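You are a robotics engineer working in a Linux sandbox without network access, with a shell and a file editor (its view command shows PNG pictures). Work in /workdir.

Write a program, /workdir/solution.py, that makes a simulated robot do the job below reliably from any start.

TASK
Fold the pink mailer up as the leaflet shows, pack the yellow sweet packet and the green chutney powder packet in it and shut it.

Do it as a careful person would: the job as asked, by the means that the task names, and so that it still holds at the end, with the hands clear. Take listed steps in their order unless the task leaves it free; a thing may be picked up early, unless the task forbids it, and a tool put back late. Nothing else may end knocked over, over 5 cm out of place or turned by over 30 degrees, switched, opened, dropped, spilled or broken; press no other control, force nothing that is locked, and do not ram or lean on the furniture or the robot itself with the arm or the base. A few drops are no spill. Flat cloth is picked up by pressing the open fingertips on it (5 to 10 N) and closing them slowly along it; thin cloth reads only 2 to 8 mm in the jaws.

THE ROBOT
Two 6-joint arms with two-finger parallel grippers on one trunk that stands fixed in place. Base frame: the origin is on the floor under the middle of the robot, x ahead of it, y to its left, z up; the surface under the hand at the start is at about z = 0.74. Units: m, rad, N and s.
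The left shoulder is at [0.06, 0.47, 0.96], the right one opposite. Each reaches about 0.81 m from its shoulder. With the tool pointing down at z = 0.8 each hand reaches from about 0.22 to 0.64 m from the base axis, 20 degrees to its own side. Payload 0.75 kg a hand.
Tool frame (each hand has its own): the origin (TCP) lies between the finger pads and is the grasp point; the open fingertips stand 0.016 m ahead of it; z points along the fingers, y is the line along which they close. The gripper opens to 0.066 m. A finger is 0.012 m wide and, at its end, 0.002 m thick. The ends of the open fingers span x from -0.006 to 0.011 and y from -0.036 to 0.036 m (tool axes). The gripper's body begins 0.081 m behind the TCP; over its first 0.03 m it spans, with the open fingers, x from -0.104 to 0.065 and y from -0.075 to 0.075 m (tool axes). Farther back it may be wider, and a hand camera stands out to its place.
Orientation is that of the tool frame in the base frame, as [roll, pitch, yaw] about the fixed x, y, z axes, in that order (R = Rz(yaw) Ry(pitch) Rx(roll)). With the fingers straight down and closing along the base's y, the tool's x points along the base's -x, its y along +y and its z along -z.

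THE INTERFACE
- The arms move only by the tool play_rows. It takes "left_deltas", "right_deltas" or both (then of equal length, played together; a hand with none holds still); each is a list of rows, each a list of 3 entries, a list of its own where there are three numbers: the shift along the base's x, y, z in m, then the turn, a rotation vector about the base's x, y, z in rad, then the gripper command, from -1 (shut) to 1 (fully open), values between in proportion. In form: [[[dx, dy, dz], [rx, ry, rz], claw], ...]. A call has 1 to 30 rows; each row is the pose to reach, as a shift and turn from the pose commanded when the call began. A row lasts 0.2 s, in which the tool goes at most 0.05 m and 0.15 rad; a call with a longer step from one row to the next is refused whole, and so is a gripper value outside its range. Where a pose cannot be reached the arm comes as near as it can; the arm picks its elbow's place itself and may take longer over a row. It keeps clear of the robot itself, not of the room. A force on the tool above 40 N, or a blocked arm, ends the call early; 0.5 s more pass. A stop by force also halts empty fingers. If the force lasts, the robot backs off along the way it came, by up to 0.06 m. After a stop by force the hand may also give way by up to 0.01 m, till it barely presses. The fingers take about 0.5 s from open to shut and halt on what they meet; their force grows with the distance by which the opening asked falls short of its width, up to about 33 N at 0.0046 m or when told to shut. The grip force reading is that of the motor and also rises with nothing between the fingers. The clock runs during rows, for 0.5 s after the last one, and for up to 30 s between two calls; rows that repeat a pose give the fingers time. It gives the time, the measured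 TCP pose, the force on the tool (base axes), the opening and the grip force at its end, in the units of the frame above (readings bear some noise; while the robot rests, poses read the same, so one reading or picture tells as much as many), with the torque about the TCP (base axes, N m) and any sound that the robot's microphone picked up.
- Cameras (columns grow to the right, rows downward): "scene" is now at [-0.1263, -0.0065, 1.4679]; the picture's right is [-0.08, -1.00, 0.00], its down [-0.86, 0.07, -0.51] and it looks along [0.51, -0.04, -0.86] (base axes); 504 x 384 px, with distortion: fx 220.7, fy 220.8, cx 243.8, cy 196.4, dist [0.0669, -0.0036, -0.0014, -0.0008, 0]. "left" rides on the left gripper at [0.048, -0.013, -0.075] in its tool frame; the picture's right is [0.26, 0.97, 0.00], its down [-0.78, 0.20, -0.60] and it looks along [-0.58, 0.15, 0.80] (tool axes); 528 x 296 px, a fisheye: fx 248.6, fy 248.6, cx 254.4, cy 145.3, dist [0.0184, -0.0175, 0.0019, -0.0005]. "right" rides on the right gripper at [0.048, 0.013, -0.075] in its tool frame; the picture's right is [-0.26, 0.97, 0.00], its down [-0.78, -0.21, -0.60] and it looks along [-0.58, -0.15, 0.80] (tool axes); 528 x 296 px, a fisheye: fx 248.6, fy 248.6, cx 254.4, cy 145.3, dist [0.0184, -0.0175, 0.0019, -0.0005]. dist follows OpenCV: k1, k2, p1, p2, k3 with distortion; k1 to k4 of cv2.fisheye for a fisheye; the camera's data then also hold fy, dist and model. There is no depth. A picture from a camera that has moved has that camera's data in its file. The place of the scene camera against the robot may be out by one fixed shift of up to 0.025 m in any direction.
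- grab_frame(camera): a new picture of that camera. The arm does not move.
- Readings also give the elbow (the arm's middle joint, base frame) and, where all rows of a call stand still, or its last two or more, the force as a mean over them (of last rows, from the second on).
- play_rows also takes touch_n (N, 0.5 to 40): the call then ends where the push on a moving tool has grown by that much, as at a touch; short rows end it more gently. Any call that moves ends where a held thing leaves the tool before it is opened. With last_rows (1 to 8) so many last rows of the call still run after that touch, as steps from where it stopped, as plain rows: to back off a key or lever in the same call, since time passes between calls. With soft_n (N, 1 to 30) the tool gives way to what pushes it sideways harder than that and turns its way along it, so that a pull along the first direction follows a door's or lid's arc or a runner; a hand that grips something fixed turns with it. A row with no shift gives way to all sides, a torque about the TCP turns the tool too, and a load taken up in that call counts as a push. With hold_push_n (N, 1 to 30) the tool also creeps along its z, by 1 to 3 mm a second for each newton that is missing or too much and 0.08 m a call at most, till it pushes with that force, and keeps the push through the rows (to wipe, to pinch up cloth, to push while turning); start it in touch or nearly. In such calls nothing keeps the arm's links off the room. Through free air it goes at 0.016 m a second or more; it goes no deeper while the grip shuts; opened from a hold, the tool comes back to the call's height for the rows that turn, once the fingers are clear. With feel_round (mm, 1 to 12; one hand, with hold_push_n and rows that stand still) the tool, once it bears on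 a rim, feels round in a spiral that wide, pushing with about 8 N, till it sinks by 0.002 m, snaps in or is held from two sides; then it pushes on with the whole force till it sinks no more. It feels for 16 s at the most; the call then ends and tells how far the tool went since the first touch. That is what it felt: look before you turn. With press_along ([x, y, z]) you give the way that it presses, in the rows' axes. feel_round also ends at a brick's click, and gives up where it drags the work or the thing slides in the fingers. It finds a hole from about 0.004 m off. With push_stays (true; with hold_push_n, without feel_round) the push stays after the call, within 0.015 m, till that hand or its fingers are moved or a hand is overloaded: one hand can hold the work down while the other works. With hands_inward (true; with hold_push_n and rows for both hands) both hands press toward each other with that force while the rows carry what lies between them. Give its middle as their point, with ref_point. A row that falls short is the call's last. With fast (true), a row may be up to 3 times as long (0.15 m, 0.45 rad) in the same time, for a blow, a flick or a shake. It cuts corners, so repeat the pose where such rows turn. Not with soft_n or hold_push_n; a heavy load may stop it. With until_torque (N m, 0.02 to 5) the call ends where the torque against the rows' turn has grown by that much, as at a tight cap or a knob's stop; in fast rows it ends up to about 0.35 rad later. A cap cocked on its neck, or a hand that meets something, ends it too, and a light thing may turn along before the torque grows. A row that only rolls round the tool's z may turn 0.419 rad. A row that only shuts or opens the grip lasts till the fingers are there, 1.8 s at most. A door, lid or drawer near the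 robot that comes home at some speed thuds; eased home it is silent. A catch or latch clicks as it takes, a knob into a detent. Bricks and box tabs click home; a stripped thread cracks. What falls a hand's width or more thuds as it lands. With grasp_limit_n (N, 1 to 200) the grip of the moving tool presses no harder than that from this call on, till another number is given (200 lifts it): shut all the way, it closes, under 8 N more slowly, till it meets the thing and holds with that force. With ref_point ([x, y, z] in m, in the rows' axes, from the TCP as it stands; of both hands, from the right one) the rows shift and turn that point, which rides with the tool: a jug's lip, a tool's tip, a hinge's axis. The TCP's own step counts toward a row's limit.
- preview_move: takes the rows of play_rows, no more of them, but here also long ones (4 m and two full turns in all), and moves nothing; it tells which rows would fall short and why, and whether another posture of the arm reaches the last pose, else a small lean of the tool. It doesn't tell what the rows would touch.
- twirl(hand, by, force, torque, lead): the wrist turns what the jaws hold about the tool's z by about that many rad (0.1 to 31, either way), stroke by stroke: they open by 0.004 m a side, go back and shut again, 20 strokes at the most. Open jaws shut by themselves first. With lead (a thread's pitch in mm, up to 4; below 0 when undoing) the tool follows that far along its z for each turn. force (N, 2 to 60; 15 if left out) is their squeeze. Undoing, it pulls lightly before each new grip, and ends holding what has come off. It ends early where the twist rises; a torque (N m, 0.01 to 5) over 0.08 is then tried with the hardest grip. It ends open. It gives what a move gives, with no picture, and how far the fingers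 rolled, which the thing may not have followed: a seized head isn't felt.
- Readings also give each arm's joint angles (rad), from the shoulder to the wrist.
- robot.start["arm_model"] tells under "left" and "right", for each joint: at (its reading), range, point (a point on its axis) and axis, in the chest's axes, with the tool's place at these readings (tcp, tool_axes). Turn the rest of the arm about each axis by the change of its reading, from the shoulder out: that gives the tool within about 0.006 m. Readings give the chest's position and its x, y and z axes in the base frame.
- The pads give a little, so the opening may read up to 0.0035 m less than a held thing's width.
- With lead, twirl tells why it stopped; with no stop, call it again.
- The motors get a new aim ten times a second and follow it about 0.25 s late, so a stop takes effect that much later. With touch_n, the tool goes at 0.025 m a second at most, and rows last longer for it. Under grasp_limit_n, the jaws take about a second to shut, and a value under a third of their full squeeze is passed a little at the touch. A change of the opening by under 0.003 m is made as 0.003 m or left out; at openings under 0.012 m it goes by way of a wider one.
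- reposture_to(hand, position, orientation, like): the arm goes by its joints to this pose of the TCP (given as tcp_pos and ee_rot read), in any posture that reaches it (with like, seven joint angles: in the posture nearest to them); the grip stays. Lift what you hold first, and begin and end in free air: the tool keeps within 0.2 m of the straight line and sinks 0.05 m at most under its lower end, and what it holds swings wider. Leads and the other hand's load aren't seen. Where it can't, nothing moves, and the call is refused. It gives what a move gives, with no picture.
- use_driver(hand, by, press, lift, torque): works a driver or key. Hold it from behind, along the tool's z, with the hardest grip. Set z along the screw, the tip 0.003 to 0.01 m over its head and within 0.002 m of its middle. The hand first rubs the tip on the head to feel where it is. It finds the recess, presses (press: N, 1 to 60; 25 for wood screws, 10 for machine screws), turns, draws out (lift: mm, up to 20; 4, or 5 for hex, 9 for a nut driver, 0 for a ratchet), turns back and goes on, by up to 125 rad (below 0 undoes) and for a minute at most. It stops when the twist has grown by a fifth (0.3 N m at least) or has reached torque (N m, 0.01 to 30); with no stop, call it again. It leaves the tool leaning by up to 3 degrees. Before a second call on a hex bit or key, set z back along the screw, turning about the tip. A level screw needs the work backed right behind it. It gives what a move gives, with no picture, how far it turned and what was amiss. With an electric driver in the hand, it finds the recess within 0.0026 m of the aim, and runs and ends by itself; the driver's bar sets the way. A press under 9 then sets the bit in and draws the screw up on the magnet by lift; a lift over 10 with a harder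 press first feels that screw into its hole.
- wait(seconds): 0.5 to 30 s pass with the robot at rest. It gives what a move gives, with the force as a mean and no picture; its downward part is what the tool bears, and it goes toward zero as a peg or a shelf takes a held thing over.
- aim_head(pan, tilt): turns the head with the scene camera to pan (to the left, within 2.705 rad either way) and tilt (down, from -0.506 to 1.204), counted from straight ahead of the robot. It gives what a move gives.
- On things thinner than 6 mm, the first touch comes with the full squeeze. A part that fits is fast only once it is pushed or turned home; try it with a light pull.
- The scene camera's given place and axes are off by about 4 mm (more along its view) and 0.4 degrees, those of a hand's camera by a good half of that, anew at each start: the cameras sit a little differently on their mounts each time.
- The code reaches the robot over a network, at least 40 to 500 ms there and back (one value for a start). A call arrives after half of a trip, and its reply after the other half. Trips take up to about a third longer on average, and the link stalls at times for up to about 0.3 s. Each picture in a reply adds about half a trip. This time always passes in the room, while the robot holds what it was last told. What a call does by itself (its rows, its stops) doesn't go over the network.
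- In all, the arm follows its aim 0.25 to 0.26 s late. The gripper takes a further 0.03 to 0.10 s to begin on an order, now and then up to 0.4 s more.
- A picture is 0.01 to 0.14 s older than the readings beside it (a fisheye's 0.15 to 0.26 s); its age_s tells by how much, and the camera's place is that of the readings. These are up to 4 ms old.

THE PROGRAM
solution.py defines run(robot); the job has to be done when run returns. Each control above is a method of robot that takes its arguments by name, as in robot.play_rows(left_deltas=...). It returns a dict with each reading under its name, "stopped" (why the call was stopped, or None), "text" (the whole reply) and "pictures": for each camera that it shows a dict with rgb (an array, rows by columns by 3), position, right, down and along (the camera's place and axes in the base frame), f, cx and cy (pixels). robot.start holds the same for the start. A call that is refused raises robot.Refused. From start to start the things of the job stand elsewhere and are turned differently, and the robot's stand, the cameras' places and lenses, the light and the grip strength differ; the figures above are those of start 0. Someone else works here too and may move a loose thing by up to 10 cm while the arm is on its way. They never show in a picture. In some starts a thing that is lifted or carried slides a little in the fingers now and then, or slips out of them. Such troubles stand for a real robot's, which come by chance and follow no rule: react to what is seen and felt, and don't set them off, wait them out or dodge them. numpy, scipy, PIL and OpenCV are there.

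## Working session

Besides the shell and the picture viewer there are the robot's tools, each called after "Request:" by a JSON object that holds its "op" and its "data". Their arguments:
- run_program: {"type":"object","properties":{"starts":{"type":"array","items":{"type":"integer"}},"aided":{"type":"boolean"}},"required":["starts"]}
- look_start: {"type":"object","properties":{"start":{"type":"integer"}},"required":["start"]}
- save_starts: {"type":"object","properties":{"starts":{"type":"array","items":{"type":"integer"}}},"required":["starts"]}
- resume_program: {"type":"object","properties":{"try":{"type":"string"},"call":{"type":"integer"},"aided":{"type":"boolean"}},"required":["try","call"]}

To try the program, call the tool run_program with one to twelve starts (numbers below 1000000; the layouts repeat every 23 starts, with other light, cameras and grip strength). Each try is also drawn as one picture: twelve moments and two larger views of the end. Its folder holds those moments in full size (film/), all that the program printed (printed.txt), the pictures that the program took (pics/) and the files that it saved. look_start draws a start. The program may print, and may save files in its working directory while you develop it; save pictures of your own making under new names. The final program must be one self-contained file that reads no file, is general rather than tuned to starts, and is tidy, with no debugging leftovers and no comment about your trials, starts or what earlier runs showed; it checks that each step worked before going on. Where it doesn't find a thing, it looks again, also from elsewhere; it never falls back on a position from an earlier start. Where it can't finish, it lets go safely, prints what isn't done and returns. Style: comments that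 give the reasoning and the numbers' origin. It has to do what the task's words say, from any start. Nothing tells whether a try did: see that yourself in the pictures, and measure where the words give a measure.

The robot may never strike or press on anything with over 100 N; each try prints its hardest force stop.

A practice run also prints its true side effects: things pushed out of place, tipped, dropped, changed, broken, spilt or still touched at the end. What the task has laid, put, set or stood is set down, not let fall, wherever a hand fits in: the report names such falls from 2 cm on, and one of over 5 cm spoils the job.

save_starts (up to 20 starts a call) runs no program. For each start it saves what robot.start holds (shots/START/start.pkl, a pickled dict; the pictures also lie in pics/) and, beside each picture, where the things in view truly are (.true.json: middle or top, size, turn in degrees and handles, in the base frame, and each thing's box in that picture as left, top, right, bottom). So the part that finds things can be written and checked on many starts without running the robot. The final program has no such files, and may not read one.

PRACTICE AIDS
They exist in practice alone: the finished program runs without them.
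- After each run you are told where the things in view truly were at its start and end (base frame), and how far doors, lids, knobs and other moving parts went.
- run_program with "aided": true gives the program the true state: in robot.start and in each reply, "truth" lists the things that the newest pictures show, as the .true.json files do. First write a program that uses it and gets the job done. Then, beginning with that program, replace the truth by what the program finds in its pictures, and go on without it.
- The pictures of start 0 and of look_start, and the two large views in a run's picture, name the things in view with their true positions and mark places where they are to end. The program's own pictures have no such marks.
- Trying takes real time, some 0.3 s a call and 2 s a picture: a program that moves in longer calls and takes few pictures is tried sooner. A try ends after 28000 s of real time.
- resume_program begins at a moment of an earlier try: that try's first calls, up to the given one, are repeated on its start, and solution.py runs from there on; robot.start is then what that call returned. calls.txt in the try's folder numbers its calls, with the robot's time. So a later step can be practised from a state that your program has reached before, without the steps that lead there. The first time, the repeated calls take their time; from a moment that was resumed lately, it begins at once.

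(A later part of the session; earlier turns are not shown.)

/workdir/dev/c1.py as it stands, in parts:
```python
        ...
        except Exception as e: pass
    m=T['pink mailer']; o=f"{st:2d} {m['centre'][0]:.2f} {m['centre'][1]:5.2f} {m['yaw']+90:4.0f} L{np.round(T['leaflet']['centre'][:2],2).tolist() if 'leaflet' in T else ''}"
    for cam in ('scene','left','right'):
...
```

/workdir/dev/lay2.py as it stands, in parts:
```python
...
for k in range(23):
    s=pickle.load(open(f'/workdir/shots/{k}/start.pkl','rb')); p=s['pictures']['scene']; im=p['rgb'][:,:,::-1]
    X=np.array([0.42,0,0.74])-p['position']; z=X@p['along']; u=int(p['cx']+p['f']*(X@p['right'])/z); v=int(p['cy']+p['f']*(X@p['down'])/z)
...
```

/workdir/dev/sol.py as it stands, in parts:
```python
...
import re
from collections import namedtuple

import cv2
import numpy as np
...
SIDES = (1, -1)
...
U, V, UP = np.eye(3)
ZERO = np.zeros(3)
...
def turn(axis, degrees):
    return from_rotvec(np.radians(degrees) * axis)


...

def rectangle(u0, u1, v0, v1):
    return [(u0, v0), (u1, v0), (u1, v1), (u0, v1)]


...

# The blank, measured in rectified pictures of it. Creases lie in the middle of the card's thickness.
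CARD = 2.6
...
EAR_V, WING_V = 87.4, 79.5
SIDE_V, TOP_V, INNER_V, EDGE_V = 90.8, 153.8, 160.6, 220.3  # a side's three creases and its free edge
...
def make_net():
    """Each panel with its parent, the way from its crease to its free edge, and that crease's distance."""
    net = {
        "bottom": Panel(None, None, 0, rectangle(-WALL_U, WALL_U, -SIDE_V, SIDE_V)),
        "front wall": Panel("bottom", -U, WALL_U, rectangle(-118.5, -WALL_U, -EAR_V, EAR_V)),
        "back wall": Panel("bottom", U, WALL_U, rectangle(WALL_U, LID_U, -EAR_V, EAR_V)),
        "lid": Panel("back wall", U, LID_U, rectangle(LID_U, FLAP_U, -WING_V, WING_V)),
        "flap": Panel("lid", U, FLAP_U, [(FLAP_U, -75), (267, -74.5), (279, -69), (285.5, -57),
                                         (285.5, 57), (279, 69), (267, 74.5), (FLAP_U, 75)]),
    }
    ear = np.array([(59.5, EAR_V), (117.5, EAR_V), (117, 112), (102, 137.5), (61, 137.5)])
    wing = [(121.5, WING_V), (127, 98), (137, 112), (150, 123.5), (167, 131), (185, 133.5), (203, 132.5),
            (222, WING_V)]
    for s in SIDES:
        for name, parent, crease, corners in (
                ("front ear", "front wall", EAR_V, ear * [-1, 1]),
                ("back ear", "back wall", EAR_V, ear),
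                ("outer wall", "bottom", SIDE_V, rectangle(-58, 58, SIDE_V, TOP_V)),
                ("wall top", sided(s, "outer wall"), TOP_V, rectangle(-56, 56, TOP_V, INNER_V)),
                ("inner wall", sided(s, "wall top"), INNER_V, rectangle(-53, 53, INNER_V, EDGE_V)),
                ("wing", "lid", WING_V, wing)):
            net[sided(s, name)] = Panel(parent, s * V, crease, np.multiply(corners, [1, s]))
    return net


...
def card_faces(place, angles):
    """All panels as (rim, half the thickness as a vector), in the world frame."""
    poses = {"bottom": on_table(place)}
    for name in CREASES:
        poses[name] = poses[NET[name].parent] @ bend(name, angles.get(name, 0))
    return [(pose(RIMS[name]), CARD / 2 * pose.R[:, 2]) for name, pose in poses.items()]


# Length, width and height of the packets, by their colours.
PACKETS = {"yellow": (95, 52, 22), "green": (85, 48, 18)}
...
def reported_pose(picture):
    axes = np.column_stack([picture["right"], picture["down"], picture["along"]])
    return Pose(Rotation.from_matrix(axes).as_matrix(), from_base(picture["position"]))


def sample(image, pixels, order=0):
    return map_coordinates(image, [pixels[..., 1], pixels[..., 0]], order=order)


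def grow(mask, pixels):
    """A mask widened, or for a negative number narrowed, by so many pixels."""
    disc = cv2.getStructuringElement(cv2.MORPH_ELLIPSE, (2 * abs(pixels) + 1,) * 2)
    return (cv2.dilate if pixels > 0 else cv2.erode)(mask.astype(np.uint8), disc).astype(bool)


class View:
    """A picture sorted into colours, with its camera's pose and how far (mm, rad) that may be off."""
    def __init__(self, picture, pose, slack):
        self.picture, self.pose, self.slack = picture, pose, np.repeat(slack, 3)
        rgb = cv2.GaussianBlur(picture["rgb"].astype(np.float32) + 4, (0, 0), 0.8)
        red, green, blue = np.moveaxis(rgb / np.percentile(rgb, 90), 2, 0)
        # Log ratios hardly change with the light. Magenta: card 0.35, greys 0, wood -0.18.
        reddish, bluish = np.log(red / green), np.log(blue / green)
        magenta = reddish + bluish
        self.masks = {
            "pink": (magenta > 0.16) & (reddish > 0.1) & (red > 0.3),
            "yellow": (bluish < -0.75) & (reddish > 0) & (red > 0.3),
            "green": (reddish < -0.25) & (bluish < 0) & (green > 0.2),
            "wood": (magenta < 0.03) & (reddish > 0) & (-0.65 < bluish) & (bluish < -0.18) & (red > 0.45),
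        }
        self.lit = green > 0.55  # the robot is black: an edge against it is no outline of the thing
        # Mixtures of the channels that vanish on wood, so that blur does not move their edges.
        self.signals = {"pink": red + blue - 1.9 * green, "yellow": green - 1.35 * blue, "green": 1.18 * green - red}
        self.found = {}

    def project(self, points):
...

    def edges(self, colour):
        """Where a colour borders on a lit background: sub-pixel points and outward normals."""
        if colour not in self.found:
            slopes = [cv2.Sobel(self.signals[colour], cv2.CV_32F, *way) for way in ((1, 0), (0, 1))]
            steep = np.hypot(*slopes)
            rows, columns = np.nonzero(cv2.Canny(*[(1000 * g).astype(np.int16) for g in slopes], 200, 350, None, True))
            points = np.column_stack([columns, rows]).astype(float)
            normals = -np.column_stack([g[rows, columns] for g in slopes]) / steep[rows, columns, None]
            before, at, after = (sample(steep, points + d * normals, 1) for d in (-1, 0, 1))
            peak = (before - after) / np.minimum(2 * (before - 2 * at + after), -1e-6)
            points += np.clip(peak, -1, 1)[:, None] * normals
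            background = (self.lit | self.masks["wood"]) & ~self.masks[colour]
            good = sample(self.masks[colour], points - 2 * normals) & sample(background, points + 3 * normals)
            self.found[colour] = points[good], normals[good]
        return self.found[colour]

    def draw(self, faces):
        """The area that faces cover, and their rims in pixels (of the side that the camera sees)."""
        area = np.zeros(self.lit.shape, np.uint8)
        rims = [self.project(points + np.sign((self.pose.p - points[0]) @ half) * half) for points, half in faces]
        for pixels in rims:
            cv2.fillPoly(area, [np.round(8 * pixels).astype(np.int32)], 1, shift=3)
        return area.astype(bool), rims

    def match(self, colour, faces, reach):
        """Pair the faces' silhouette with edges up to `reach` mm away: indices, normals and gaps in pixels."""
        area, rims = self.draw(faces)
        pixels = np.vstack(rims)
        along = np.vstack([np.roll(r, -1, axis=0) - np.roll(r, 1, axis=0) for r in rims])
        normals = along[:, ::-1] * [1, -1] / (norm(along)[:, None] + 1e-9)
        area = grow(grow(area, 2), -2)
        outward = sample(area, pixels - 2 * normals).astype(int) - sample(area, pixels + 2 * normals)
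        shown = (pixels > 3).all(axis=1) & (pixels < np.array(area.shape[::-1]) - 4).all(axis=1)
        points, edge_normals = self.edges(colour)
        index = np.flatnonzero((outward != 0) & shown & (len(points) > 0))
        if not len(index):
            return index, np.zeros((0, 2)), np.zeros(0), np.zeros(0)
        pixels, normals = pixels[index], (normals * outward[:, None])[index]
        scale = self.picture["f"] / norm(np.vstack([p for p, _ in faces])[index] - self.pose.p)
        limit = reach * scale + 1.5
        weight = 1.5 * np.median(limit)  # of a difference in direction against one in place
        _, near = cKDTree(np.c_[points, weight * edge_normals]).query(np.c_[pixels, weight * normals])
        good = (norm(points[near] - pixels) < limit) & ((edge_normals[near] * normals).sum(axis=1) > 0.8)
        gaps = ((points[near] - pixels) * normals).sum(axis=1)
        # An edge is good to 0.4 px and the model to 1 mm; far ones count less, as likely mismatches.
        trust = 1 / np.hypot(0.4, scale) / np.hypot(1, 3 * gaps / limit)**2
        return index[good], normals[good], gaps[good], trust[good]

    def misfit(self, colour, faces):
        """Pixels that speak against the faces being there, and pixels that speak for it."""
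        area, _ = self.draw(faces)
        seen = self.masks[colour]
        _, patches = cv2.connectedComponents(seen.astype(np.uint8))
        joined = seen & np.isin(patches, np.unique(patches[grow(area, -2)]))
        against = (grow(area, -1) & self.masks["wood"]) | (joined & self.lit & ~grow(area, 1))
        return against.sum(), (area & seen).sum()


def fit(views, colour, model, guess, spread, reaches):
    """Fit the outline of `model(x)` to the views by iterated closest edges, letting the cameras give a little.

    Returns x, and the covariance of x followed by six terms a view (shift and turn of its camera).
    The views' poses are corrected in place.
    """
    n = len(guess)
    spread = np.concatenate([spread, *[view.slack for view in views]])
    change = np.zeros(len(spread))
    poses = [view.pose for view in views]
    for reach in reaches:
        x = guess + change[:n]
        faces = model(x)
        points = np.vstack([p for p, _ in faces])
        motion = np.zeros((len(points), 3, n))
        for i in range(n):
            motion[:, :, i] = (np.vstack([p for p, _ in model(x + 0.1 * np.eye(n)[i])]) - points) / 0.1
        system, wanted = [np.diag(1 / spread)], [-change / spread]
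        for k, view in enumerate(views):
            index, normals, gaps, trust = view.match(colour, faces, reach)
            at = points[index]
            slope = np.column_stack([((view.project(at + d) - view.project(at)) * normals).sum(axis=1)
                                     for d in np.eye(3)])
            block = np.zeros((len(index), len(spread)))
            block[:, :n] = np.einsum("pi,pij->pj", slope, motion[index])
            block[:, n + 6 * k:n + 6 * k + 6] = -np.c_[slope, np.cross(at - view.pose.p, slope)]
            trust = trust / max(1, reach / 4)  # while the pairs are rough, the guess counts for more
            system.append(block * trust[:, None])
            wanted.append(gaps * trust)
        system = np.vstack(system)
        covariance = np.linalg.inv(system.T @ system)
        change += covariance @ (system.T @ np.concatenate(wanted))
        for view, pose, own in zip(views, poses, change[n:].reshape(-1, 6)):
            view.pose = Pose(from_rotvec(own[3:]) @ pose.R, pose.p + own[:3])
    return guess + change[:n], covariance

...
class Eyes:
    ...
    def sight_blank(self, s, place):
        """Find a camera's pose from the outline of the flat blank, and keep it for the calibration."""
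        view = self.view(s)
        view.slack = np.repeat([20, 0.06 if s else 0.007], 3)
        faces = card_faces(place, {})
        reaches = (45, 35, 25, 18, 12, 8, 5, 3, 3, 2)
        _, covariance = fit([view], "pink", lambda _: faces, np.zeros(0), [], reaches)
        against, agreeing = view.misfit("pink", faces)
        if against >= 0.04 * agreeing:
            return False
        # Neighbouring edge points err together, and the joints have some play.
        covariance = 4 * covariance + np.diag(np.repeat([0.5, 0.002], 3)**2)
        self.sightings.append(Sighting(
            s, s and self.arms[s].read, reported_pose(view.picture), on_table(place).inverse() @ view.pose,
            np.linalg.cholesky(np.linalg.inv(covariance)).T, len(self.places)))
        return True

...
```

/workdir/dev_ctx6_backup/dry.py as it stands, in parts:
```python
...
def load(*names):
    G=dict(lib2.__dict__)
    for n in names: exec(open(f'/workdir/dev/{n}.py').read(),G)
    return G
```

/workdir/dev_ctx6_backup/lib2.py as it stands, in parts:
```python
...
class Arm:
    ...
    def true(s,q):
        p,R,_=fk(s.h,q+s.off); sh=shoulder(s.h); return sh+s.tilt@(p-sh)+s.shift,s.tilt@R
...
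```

View /workdir/v/a.png

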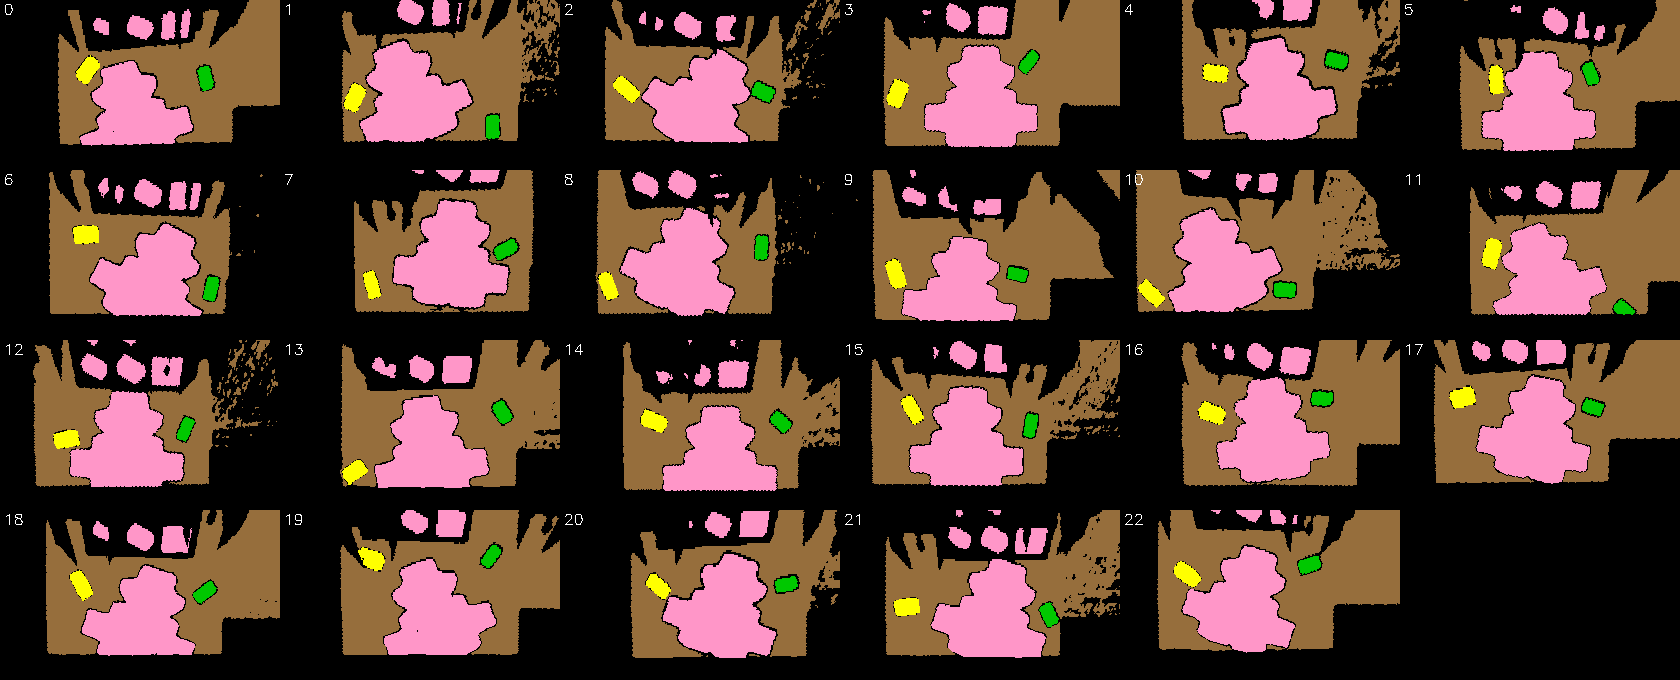

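Request:
{"op": "save_starts", "data": {"starts": [23,24,25,26,27,28,29,31,32,33,34,35,36,37,38,39,40,41,42,43]}}

```text
shots/23: start.pkl, pics/000_scene.true.json, pics/000_right.true.json, pics/000_left.true.json
shots/24: start.pkl, pics/000_scene.true.json, pics/000_right.true.json, pics/000_left.true.json
shots/25: start.pkl, pics/000_scene.true.json, pics/000_right.true.json, pics/000_left.true.json
shots/26: start.pkl, pics/000_scene.true.json, pics/000_right.true.json, pics/000_left.true.json
shots/27: start.pkl, pics/000_scene.true.json, pics/000_right.true.json, pics/000_left.true.json
shots/28: start.pkl, pics/000_scene.true.json, pics/000_right.true.json, pics/000_left.true.json
shots/29: start.pkl, pics/000_scene.true.json, pics/000_right.true.json, pics/000_left.true.json
shots/31: start.pkl, pics/000_scene.true.json, pics/000_right.true.json, pics/000_left.true.json
shots/32: start.pkl, pics/000_scene.true.json, pics/000_right.true.json, pics/000_left.true.json
shots/33: start.pkl, pics/000_scene.true.json, pics/000_right.true.json, pics/000_left.true.json
shots/34: start.pkl, pics/000_scene.true.json, pics/000_right.true.json, pics/000_left.true.json
shots/35: start.pkl, pics/000_scene.true.json, pics/000_right.true.json, pics/000_left.true.json
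shots/36: start.pkl, pics/000_scene.true.json, pics/000_right.true.json, pics/000_left.true.json
shots/37: start.pkl, pics/000_scene.true.json, pics/000_right.true.json, pics/000_left.true.json
shots/38: start.pkl, pics/000_scene.true.json, pics/000_right.true.json, pics/000_left.true.json
shots/39: start.pkl, pics/000_scene.true.json, pics/000_right.true.json, pics/000_left.true.json
shots/40: start.pkl, pics/000_scene.true.json, pics/000_right.true.json, pics/000_left.true.json
shots/41: start.pkl, pics/000_scene.true.json, pics/000_right.true.json, pics/000_left.true.json
shots/42: start.pkl, pics/000_scene.true.json, pics/000_right.true.json, pics/000_left.true.json
shots/43: start.pkl, pics/000_scene.true.json, pics/000_right.true.json, pics/000_left.true.json
```

```bash
cd /workdir && python3 - <<'EOF'
import re
p='src/d_see.py'; t=open(p).read()
t=t.replace('''        # Mixtures of the channels that vanish on wood, so that blur does not move their edges.
        self.signals = {"pink": red + blue - 1.9 * green, "yellow": green - 1.35 * blue, "green": 1.18 * green - red}
        self.found = {}
''','''        self.pinkness = red + blue - 1.9 * green  # linear and nil on wood, so blur does not move its edges
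''')
a=t.index('    def edges(self'); b=t.index('    def draw(self')
t=t[:a]+'''    @cached_property
    def edges(self):
        """Where pink borders on a lit background: sub-pixel points and outward normals."""
        slopes = [cv2.Sobel(self.pinkness, cv2.CV_32F, *way) for way in ((1, 0), (0, 1))]
        steep = np.hypot(*slopes)
        rows, columns = np.nonzero(cv2.Canny(*[(1000 * g).astype(np.int16) for g in slopes], 200, 350, None, True))
        points = np.column_stack([columns, rows]).astype(float)
        normals = -np.column_stack([g[rows, columns] for g in slopes]) / steep[rows, columns, None]
        before, at, after = (sample(steep, points + d * normals, 1) for d in (-1, 0, 1))
        peak = (before - after) / np.minimum(2 * (before - 2 * at + after), -1e-6)
        points += np.clip(peak, -1, 1)[:, None] * normals
        background = (self.lit | self.masks["wood"]) & ~self.masks["pink"]
        good = sample(self.masks["pink"], points - 2 * normals) & sample(background, points + 3 * normals)
        return points[good], normals[good]

'''+t[b:]
t=t.replace('def match(self, colour, faces','def match(self, faces').replace('self.edges(colour)','self.edges').replace('def misfit(self, colour, faces','def misfit(self, faces').replace('seen = self.masks[colour]','seen = self.masks["pink"]')
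t=t.replace('def fit(views, colour, model','def fit(views, model').replace('view.match(colour, faces','view.match(faces')
t=t.replace('''        return against.sum(), (area & seen).sum()
''','''        return against.sum(), (area & seen).sum()

    def search_card(self, angles):
        """The place, to about 10 mm, at which most of the card falls on pink and least on wood."""
        score = cv2.GaussianBlur(self.masks["pink"].astype(np.float32) - self.masks["wood"], (0, 0), 1.5)
        points = np.vstack([0.8 * p + 0.2 * p.mean(axis=0) for p, _ in card_faces(ZERO, angles)])[::7]
        shifts = grid(np.arange(200, 500, 12), np.arange(-240, 241, 12), 0).reshape(-1, 3)
        yaws = np.arange(-60, 61, 5)
        scores = np.array([sample(score, self.project(points @ turn(UP, yaw).T + shifts[:, None])).sum(axis=1)
                           for yaw in yaws])
        yaw, shift = np.unravel_index(scores.argmax(), scores.shape)
        return np.r_[shifts[shift, :2], yaws[yaw]]

    def find_packet(self, s):
        """A packet's place and the share of it that shows, or None."""
        colour, length, width, height = PACKETS[s]
        cells = grid(np.arange(150, 720, 2), np.arange(-540, 540, 2), 0)
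        # Both the foot and the top of a box lie within its silhouette, which cuts the side faces off.
        seen = grow(grow(self.masks[colour], 2), -2)
        footprint = sample(seen, self.project(cells)) & sample(seen, self.project(cells + height * UP))
        outlines, _ = cv2.findContours(footprint.astype(np.uint8), cv2.RETR_EXTERNAL, cv2.CHAIN_APPROX_NONE)
        if not outlines:
            return None
        columns, rows = max(outlines, key=cv2.contourArea)[:, 0].T
        middle, sides, yaw = cv2.minAreaRect(cells[rows, columns, :2].astype(np.float32))
        shown = (sides[0] + 2) * (sides[1] + 2) / (length * width)
        return (np.r_[middle, yaw if sides[0] > sides[1] else yaw - 90], shown) if shown > 0.2 else None

    def find_table(self, y):
        """The y of the table's two side edges, and the x at which its free top ends behind a thing at y."""
        xs, ys = np.arange(250, 800, 4), np.arange(-600, 600, 4)
        top = sample(np.any(list(self.masks.values()), axis=0), self.project(grid(xs, ys, 0)))
        top = grow(grow(top, 4), -4)
        # Wooden things beyond an edge can only lengthen a row, so the short rows count.
        edges = {s: s * np.percentile([np.max(s * ys[row], initial=-600) for row in top[xs < 520]], 20) for s in SIDES}
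        free = np.cumprod(top[:, abs(ys - y) < 120], axis=0).sum(axis=0)
        return edges, xs[0] + 4 * np.percentile(free, 30)
''')
open(p,'w').write(t)
p='src/e_eyes.py'; t=open(p).read()
t=t.replace('fit([view], "pink", ','fit([view], ').replace('view.misfit("pink", ','view.misfit(')
open(p,'w').write(t)
p='src/a_geo.py'; t=open(p).read()
t=t.replace('from collections import namedtuple\n','from collections import namedtuple\nfrom functools import cached_property\n')
t=t.replace('''def rectangle(''','''def grid(xs, ys, z):
    return np.stack(np.meshgrid(xs, ys, float(z), indexing="ij"), axis=-1)[:, :, 0]


def rectangle(''')
open(p,'w').write(t)
p='src/c_net.py'; t=open(p).read()
t=t[:t.index('# Length, width and height of the packets')]+'''# The packets, by the side of the box that each is packed in.
Packet = namedtuple("Packet", "colour length width height")
PACKETS = {1: Packet("yellow", 95, 52, 22), -1: Packet("green", 85, 48, 18)}


'''
t=t.replace("(117.5, EAR_V), (117, 112), (102, 137.5), (61, 137.5)","(117.5, EAR_V), (116.5, 112), (102, 138), (61, 138)").replace("(137, 112), (150, 123.5)","(138, 111), (151, 122)")
t=t.replace("rectangle(-53, 53, INNER_V, EDGE_V)),","inner_wall),").replace('''    for s in SIDES:
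        for name, parent, crease''','''    inner_wall = [(-53.5, INNER_V), (53.5, INNER_V), (51.5, EDGE_V), (-51.5, EDGE_V)]
    for s in SIDES:
        for name, parent, crease''')
open(p,'w').write(t)
EOF
./mk2 && cat > dev/t3.py <<'EOF'
import pickle,json,time,sys,os
from sol import *
np.set_printoptions(precision=0,suppress=True)
for k in range(44):
    if not os.path.exists(f'/workdir/shots/{k}'): continue
    st=pickle.load(open(f'/workdir/shots/{k}/start.pkl','rb')); p=st['pictures']['scene']; v=View(p,reported_pose(p),(0.1,0.0001)); t0=time.time()
    T={t['name']:t for t in json.load(open(f'/workdir/shots/{k}/pics/000_scene.true.json'))['things']}
    g=v.search_card({}); t1=time.time(); x,_=fit([v],lambda x:card_faces(x,{}),g,[20,20,10],(20,14,8,5,3)); m=T['pink mailer']
    d=x-np.r_[np.array(m['centre'][:2])*1000,(m['yaw']+270)%360-180]
    o=f"{k} {x} g{g-x} d{d} {v.misfit(card_faces(x,{}))[0]}/{v.misfit(card_faces(x,{}))[1]}"
    for s,n in ((1,'yellow sweet packet'),(-1,'green chutney powder packet')):
        r=v.find_packet(s); t=T.get(n)
        if r and t: e=r[0]-np.r_[np.array(t['centre'][:2])*1000+d[:2],t['yaw']]; e[2]=(e[2]+90)%180-90; o+=f" {n[0]}{e} {r[1]:.2f}"
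    e,far=v.find_table(x[1]); print(o,f"edges {e[1]-x[1]:.0f} {e[-1]-x[1]:.0f} far {far-x[0]:.0f}  {t1-t0:.1f}s {time.time()-t1:.1f}s".replace('  ',' '))
EOF
cd dev && python3 t3.py | tr -s ' ' | sed 's/\. / /g; s/\.]/]/g'
```

```text
0 [269 15 16] g[ 3 -3 -1] d[5 8 1] 0/4988 y[-3 2 2] 1.05 g[ 4 2 -1] 1.00 edges 309 -383 far 341 0.5s 0.2s
1 [350 19 22] g[-6 5 -2] d[10 -8 -0] 0/6194 y[ 1 2 -2] 1.15 g[-0 -7 -0] 1.04 edges 289 -407 far 320 0.4s 0.1s
2 [329 21 -32] g[ 3 3 -3] d[11 14 -0] 0/6499 y[ 2 0 -1] 1.10 g[-3 -2 -3] 1.02 edges 359 -333 far 285 0.4s 0.1s
3 [330 -1 -0] g[2 1 0] d[-4 14 -0] 0/6263 y[ 1 -0 -1] 1.12 g[-1 -1 -0] 0.90 edges 381 -311 far 324 0.4s 0.1s
4 [358 -74 11] g[-2 2 -1] d[20 -8 -0] 0/4427 y[-1 3 -0] 1.00 g[ 5 -5 -1] 0.96 edges 382 -310 far 332 0.4s 0.1s
5 [303 8 0] g[ 5 4 -0] d[-13 0 0] 0/4614 y[-3 1 -1] 1.07 g[ 0 -0 0] 0.88 edges 308 -388 far 335 0.4s 0.1s
6 [299 -19 -28] g[-3 -5 3] d[ 5 -9 0] 49/7379 y[ 5 3 -4] 1.03 g[-5 -8 -2] 1.03 edges 379 -321 far 323 0.3s 0.1s
7 [ 381 -120 -5] g[-1 0 0] d[ 4 -7 1] 6/6073 y[-2 4 1] 1.03 g[ 1 -3 2] 1.05 edges 380 -312 far 341 0.3s 0.1s
8 [357 91 -21] g[-1 -7 1] d[-1 -9 -0] 22/5777 y[ 2 6 -0] 1.03 g[-1 -2 -2] 0.94 edges 317 -375 far 296 0.3s 0.1s
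9 [242 86 -8] g[-6 -2 -2] d[-12 3 -0] 0/5271 y[ 0 2 -2] 1.20 g[-2 -1 -0] 0.82 edges 334 -363 far 368 0.3s 0.1s
10 [356 143 23] g[0 1 2] d[16 22 0] 18/8076 y[-3 4 0] 1.15 g[-3 -7 5] 1.05 edges 349 -351 far 334 0.3s 0.1s
11 [298 -38 19] g[-2 2 1] d[ 5 4 -0] 2/6003 y[-0 4 -0] 1.20 g[-2 -1 0] 0.89 edges 314 -390 far 328 0.4s 0.1s
12 [303 54 -2] g[-7 -6 2] d[-2 3 1] 3/6093 y[-2 3 -1] 1.06 g[ 2 -1 1] 1.02 edges 366 -326 far 291 0.3s 0.1s
13 [284 -45 9] g[-0 -3 1] d[-5 -5 -0] 0/6012 y[-1 1 1] 1.07 g[-1 -1 0] 0.90 edges 357 -335 far 322 0.4s 0.1s
14 [245 -77 -0] g[3 5 0] d[-13 -12 1] 4/5920 y[-2 2 1] 1.07 g[ 2 -3 -1] 0.90 edges 381 -311 far 348 0.4s 0.1s
15 [321 57 -2] g[-1 3 2] d[ 4 14 -1] 1/6286 y[2 1 0] 1.10 g[-2 -3 -0] 1.01 edges 375 -321 far 341 0.4s 0.1s
16 [359 -50 6] g[-3 2 -1] d[-3 -8 0] 0/4610 y[ 2 -0 -0] 1.19 g[-2 -0 -2] 0.86 edges 358 -334 far 291 0.4s 0.1s
17 [365 28 -11] g[ 3 -4 1] d[10 4 0] 0/6176 y[-2 2 4] 1.10 g[ 1 1 -2] 0.87 edges 392 -300 far 317 0.3s 0.1s
18 [289 11 -18] g[-5 1 -2] d[ 5 4 -0] 5/7377 y[1 2 1] 1.18 g[-1 -3 -0] 0.99 edges 361 -335 far 325 0.3s 0.1s
19 [318 -77 19] g[ 2 -7 1] d[ 8 -11 0] 0/5954 y[2 6 1] 1.23 g[ 3 -2 1] 0.95 edges 389 -315 far 367 0.3s 0.1s
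20 [338 -75 -18] g[-6 3 -2] d[-6 5 1] 0/4443 y[-0 3 1] 1.02 g[ 3 -2 -2] 0.92 edges 347 -349 far 320 0.4s 0.1s
21 [313 -33 -17] g[-5 -3 2] d[-3 9 0] 1/5872 y[ 2 2 -1] 1.04 g[-2 -1 -1] 1.02 edges 409 -283 far 289 0.3s 0.1s
22 [368 89 -19] g[-0 7 -1] d[ 13 -10 0] 0/7689 y[ 1 1 -0] 1.12 g[ 2 -2 -1] 0.93 edges 315 -377 far 354 0.3s 0.1s
23 [254 -0 15] g[-6 0 0] d[-10 -7 -0] 0/3649 y[-1 -2 -1] 1.02 g[-1 -1 1] 0.92 edges 304 -380 far 336 0.3s 0.1s
24 [350 38 22] g[-6 -2 -2] d[10 11 -0] 0/4395 y[ 0 4 -1] 1.19 g[-3 -5 -2] 0.88 edges 294 -410 far 292 0.3s 0.1s
25 [317 19 -32] g[ 3 -7 2] d[-1 12 0] 0/4599 y[ 0 4 -1] 1.26 g[ 2 -3 -0] 0.97 edges 361 -339 far 293 0.3s 0.1s
26 [354 1 -0] g[ 2 -1 0] d[20 16 -0] 1/6186 y[1 6 1] 1.25 g[ 3 -4 0] 0.96 edges 387 -317 far 328 0.3s 0.1s
27 [341 -76 11] g[ 3 4 -1] d[ 3 -10 -0] 4/8043 y[-1 1 1] 1.07 g[ 3 -1 0] 0.90 edges 382 -312 far 341 0.3s 0.1s
28 [327 -0 -0] g[-7 0 0] d[11 -8 -0] 0/5911 y[-1 1 -3] 1.00 g[-0 -3 -2] 0.98 edges 304 -384 far 335 0.3s 0.1s
29 [290 -15 -27] g[-6 -9 2] d[-4 -5 1] 0/5908 y[2 4 4] 1.28 g[ 1 -1 1] 0.92 edges 379 -317 far 324 0.3s 0.1s
31 [357 90 -21] g[-1 -6 1] d[ -1 -10 -0] 0/6387 y[ 2 -1 -2] 1.00 g[-1 0 1] 0.91 edges 314 -374 far 289 0.3s 0.1s
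32 [258 74 -9] g[ 2 -2 -1] d[ 4 -9 -1] 7/5103 y[-2 2 0] 1.01 g[-1 -3 2] 0.98 edges 334 -362 far 360 0.3s 0.1s
33 [331 127 23] g[ 1 -7 2] d[-9 6 0] 2/5953 y[-2 4 0] 1.23 g[-1 -4 0] 0.94 edges 349 -351 far 187 0.3s 0.1s
34 [297 -45 18] g[-1 -3 2] d[ 4 -3 -1] 0/4487 y[ 1 -1 -1] 1.15 g[-1 3 1] 0.88 edges 309 -383 far 325 0.4s 0.1s
35 [316 70 -3] g[ 4 2 -2] d[11 19 0] 3/4119 y[-2 1 -2] 1.03 g[ 2 -2 1] 0.93 edges 362 -330 far 290 0.3s 0.1s
36 [282 -34 9] g[ 2 -2 1] d[-7 6 -0] 12/7346 y[-1 6 -2] 1.18 g[-1 -2 1] 0.93 edges 362 -338 far 324 0.3s 0.1s
37 [267 -57 -1] g[ 5 -3 1] d[9 8 0] 2/5213 y[ 0 4 -1] 1.15 g[-1 -2 1] 0.85 edges 385 -311 far 347 0.3s 0.1s
38 [344 39 -1] g[ 0 -3 1] d[27 -4 -0] 12/4561 y[ 2 6 -1] 1.13 g[ 1 -4 -6] 0.95 edges 381 -319 far 342 0.3s 0.1s
39 [348 -34 7] g[-4 -2 -2] d[-14 7 1] 4/6710 y[-3 -2 -2] 1.09 g[-2 4 -3] 0.91 edges 354 -334 far 285 0.3s 0.1s
40 [360 46 -11] g[-4 2 1] d[ 5 23 0] 1/4575 y[0 3 3] 1.24 g[ 1 -4 -0] 0.75 edges 394 -306 far 318 0.3s 0.1s
41 [302 13 -18] g[-6 -1 -2] d[18 6 -0] 0/6144 y[-2 -1 1] 1.08 g[0 1 1] 0.91 edges 355 -329 far 320 0.3s 0.1s
42 [327 -78 19] g[-7 -6 1] d[ 17 -12 -0] 0/4075 y[ 2 -1 2] 1.10 g[-2 0 2] 0.94 edges 378 -306 far 355 0.3s 0.1s
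43 [349 -75 -19] g[-5 3 -1] d[5 5 0] 5/6068 y[ 3 2 -0] 1.15 g[ 2 -4 -0] 0.95 edges 347 -349 far 325 0.4s 0.1s
```

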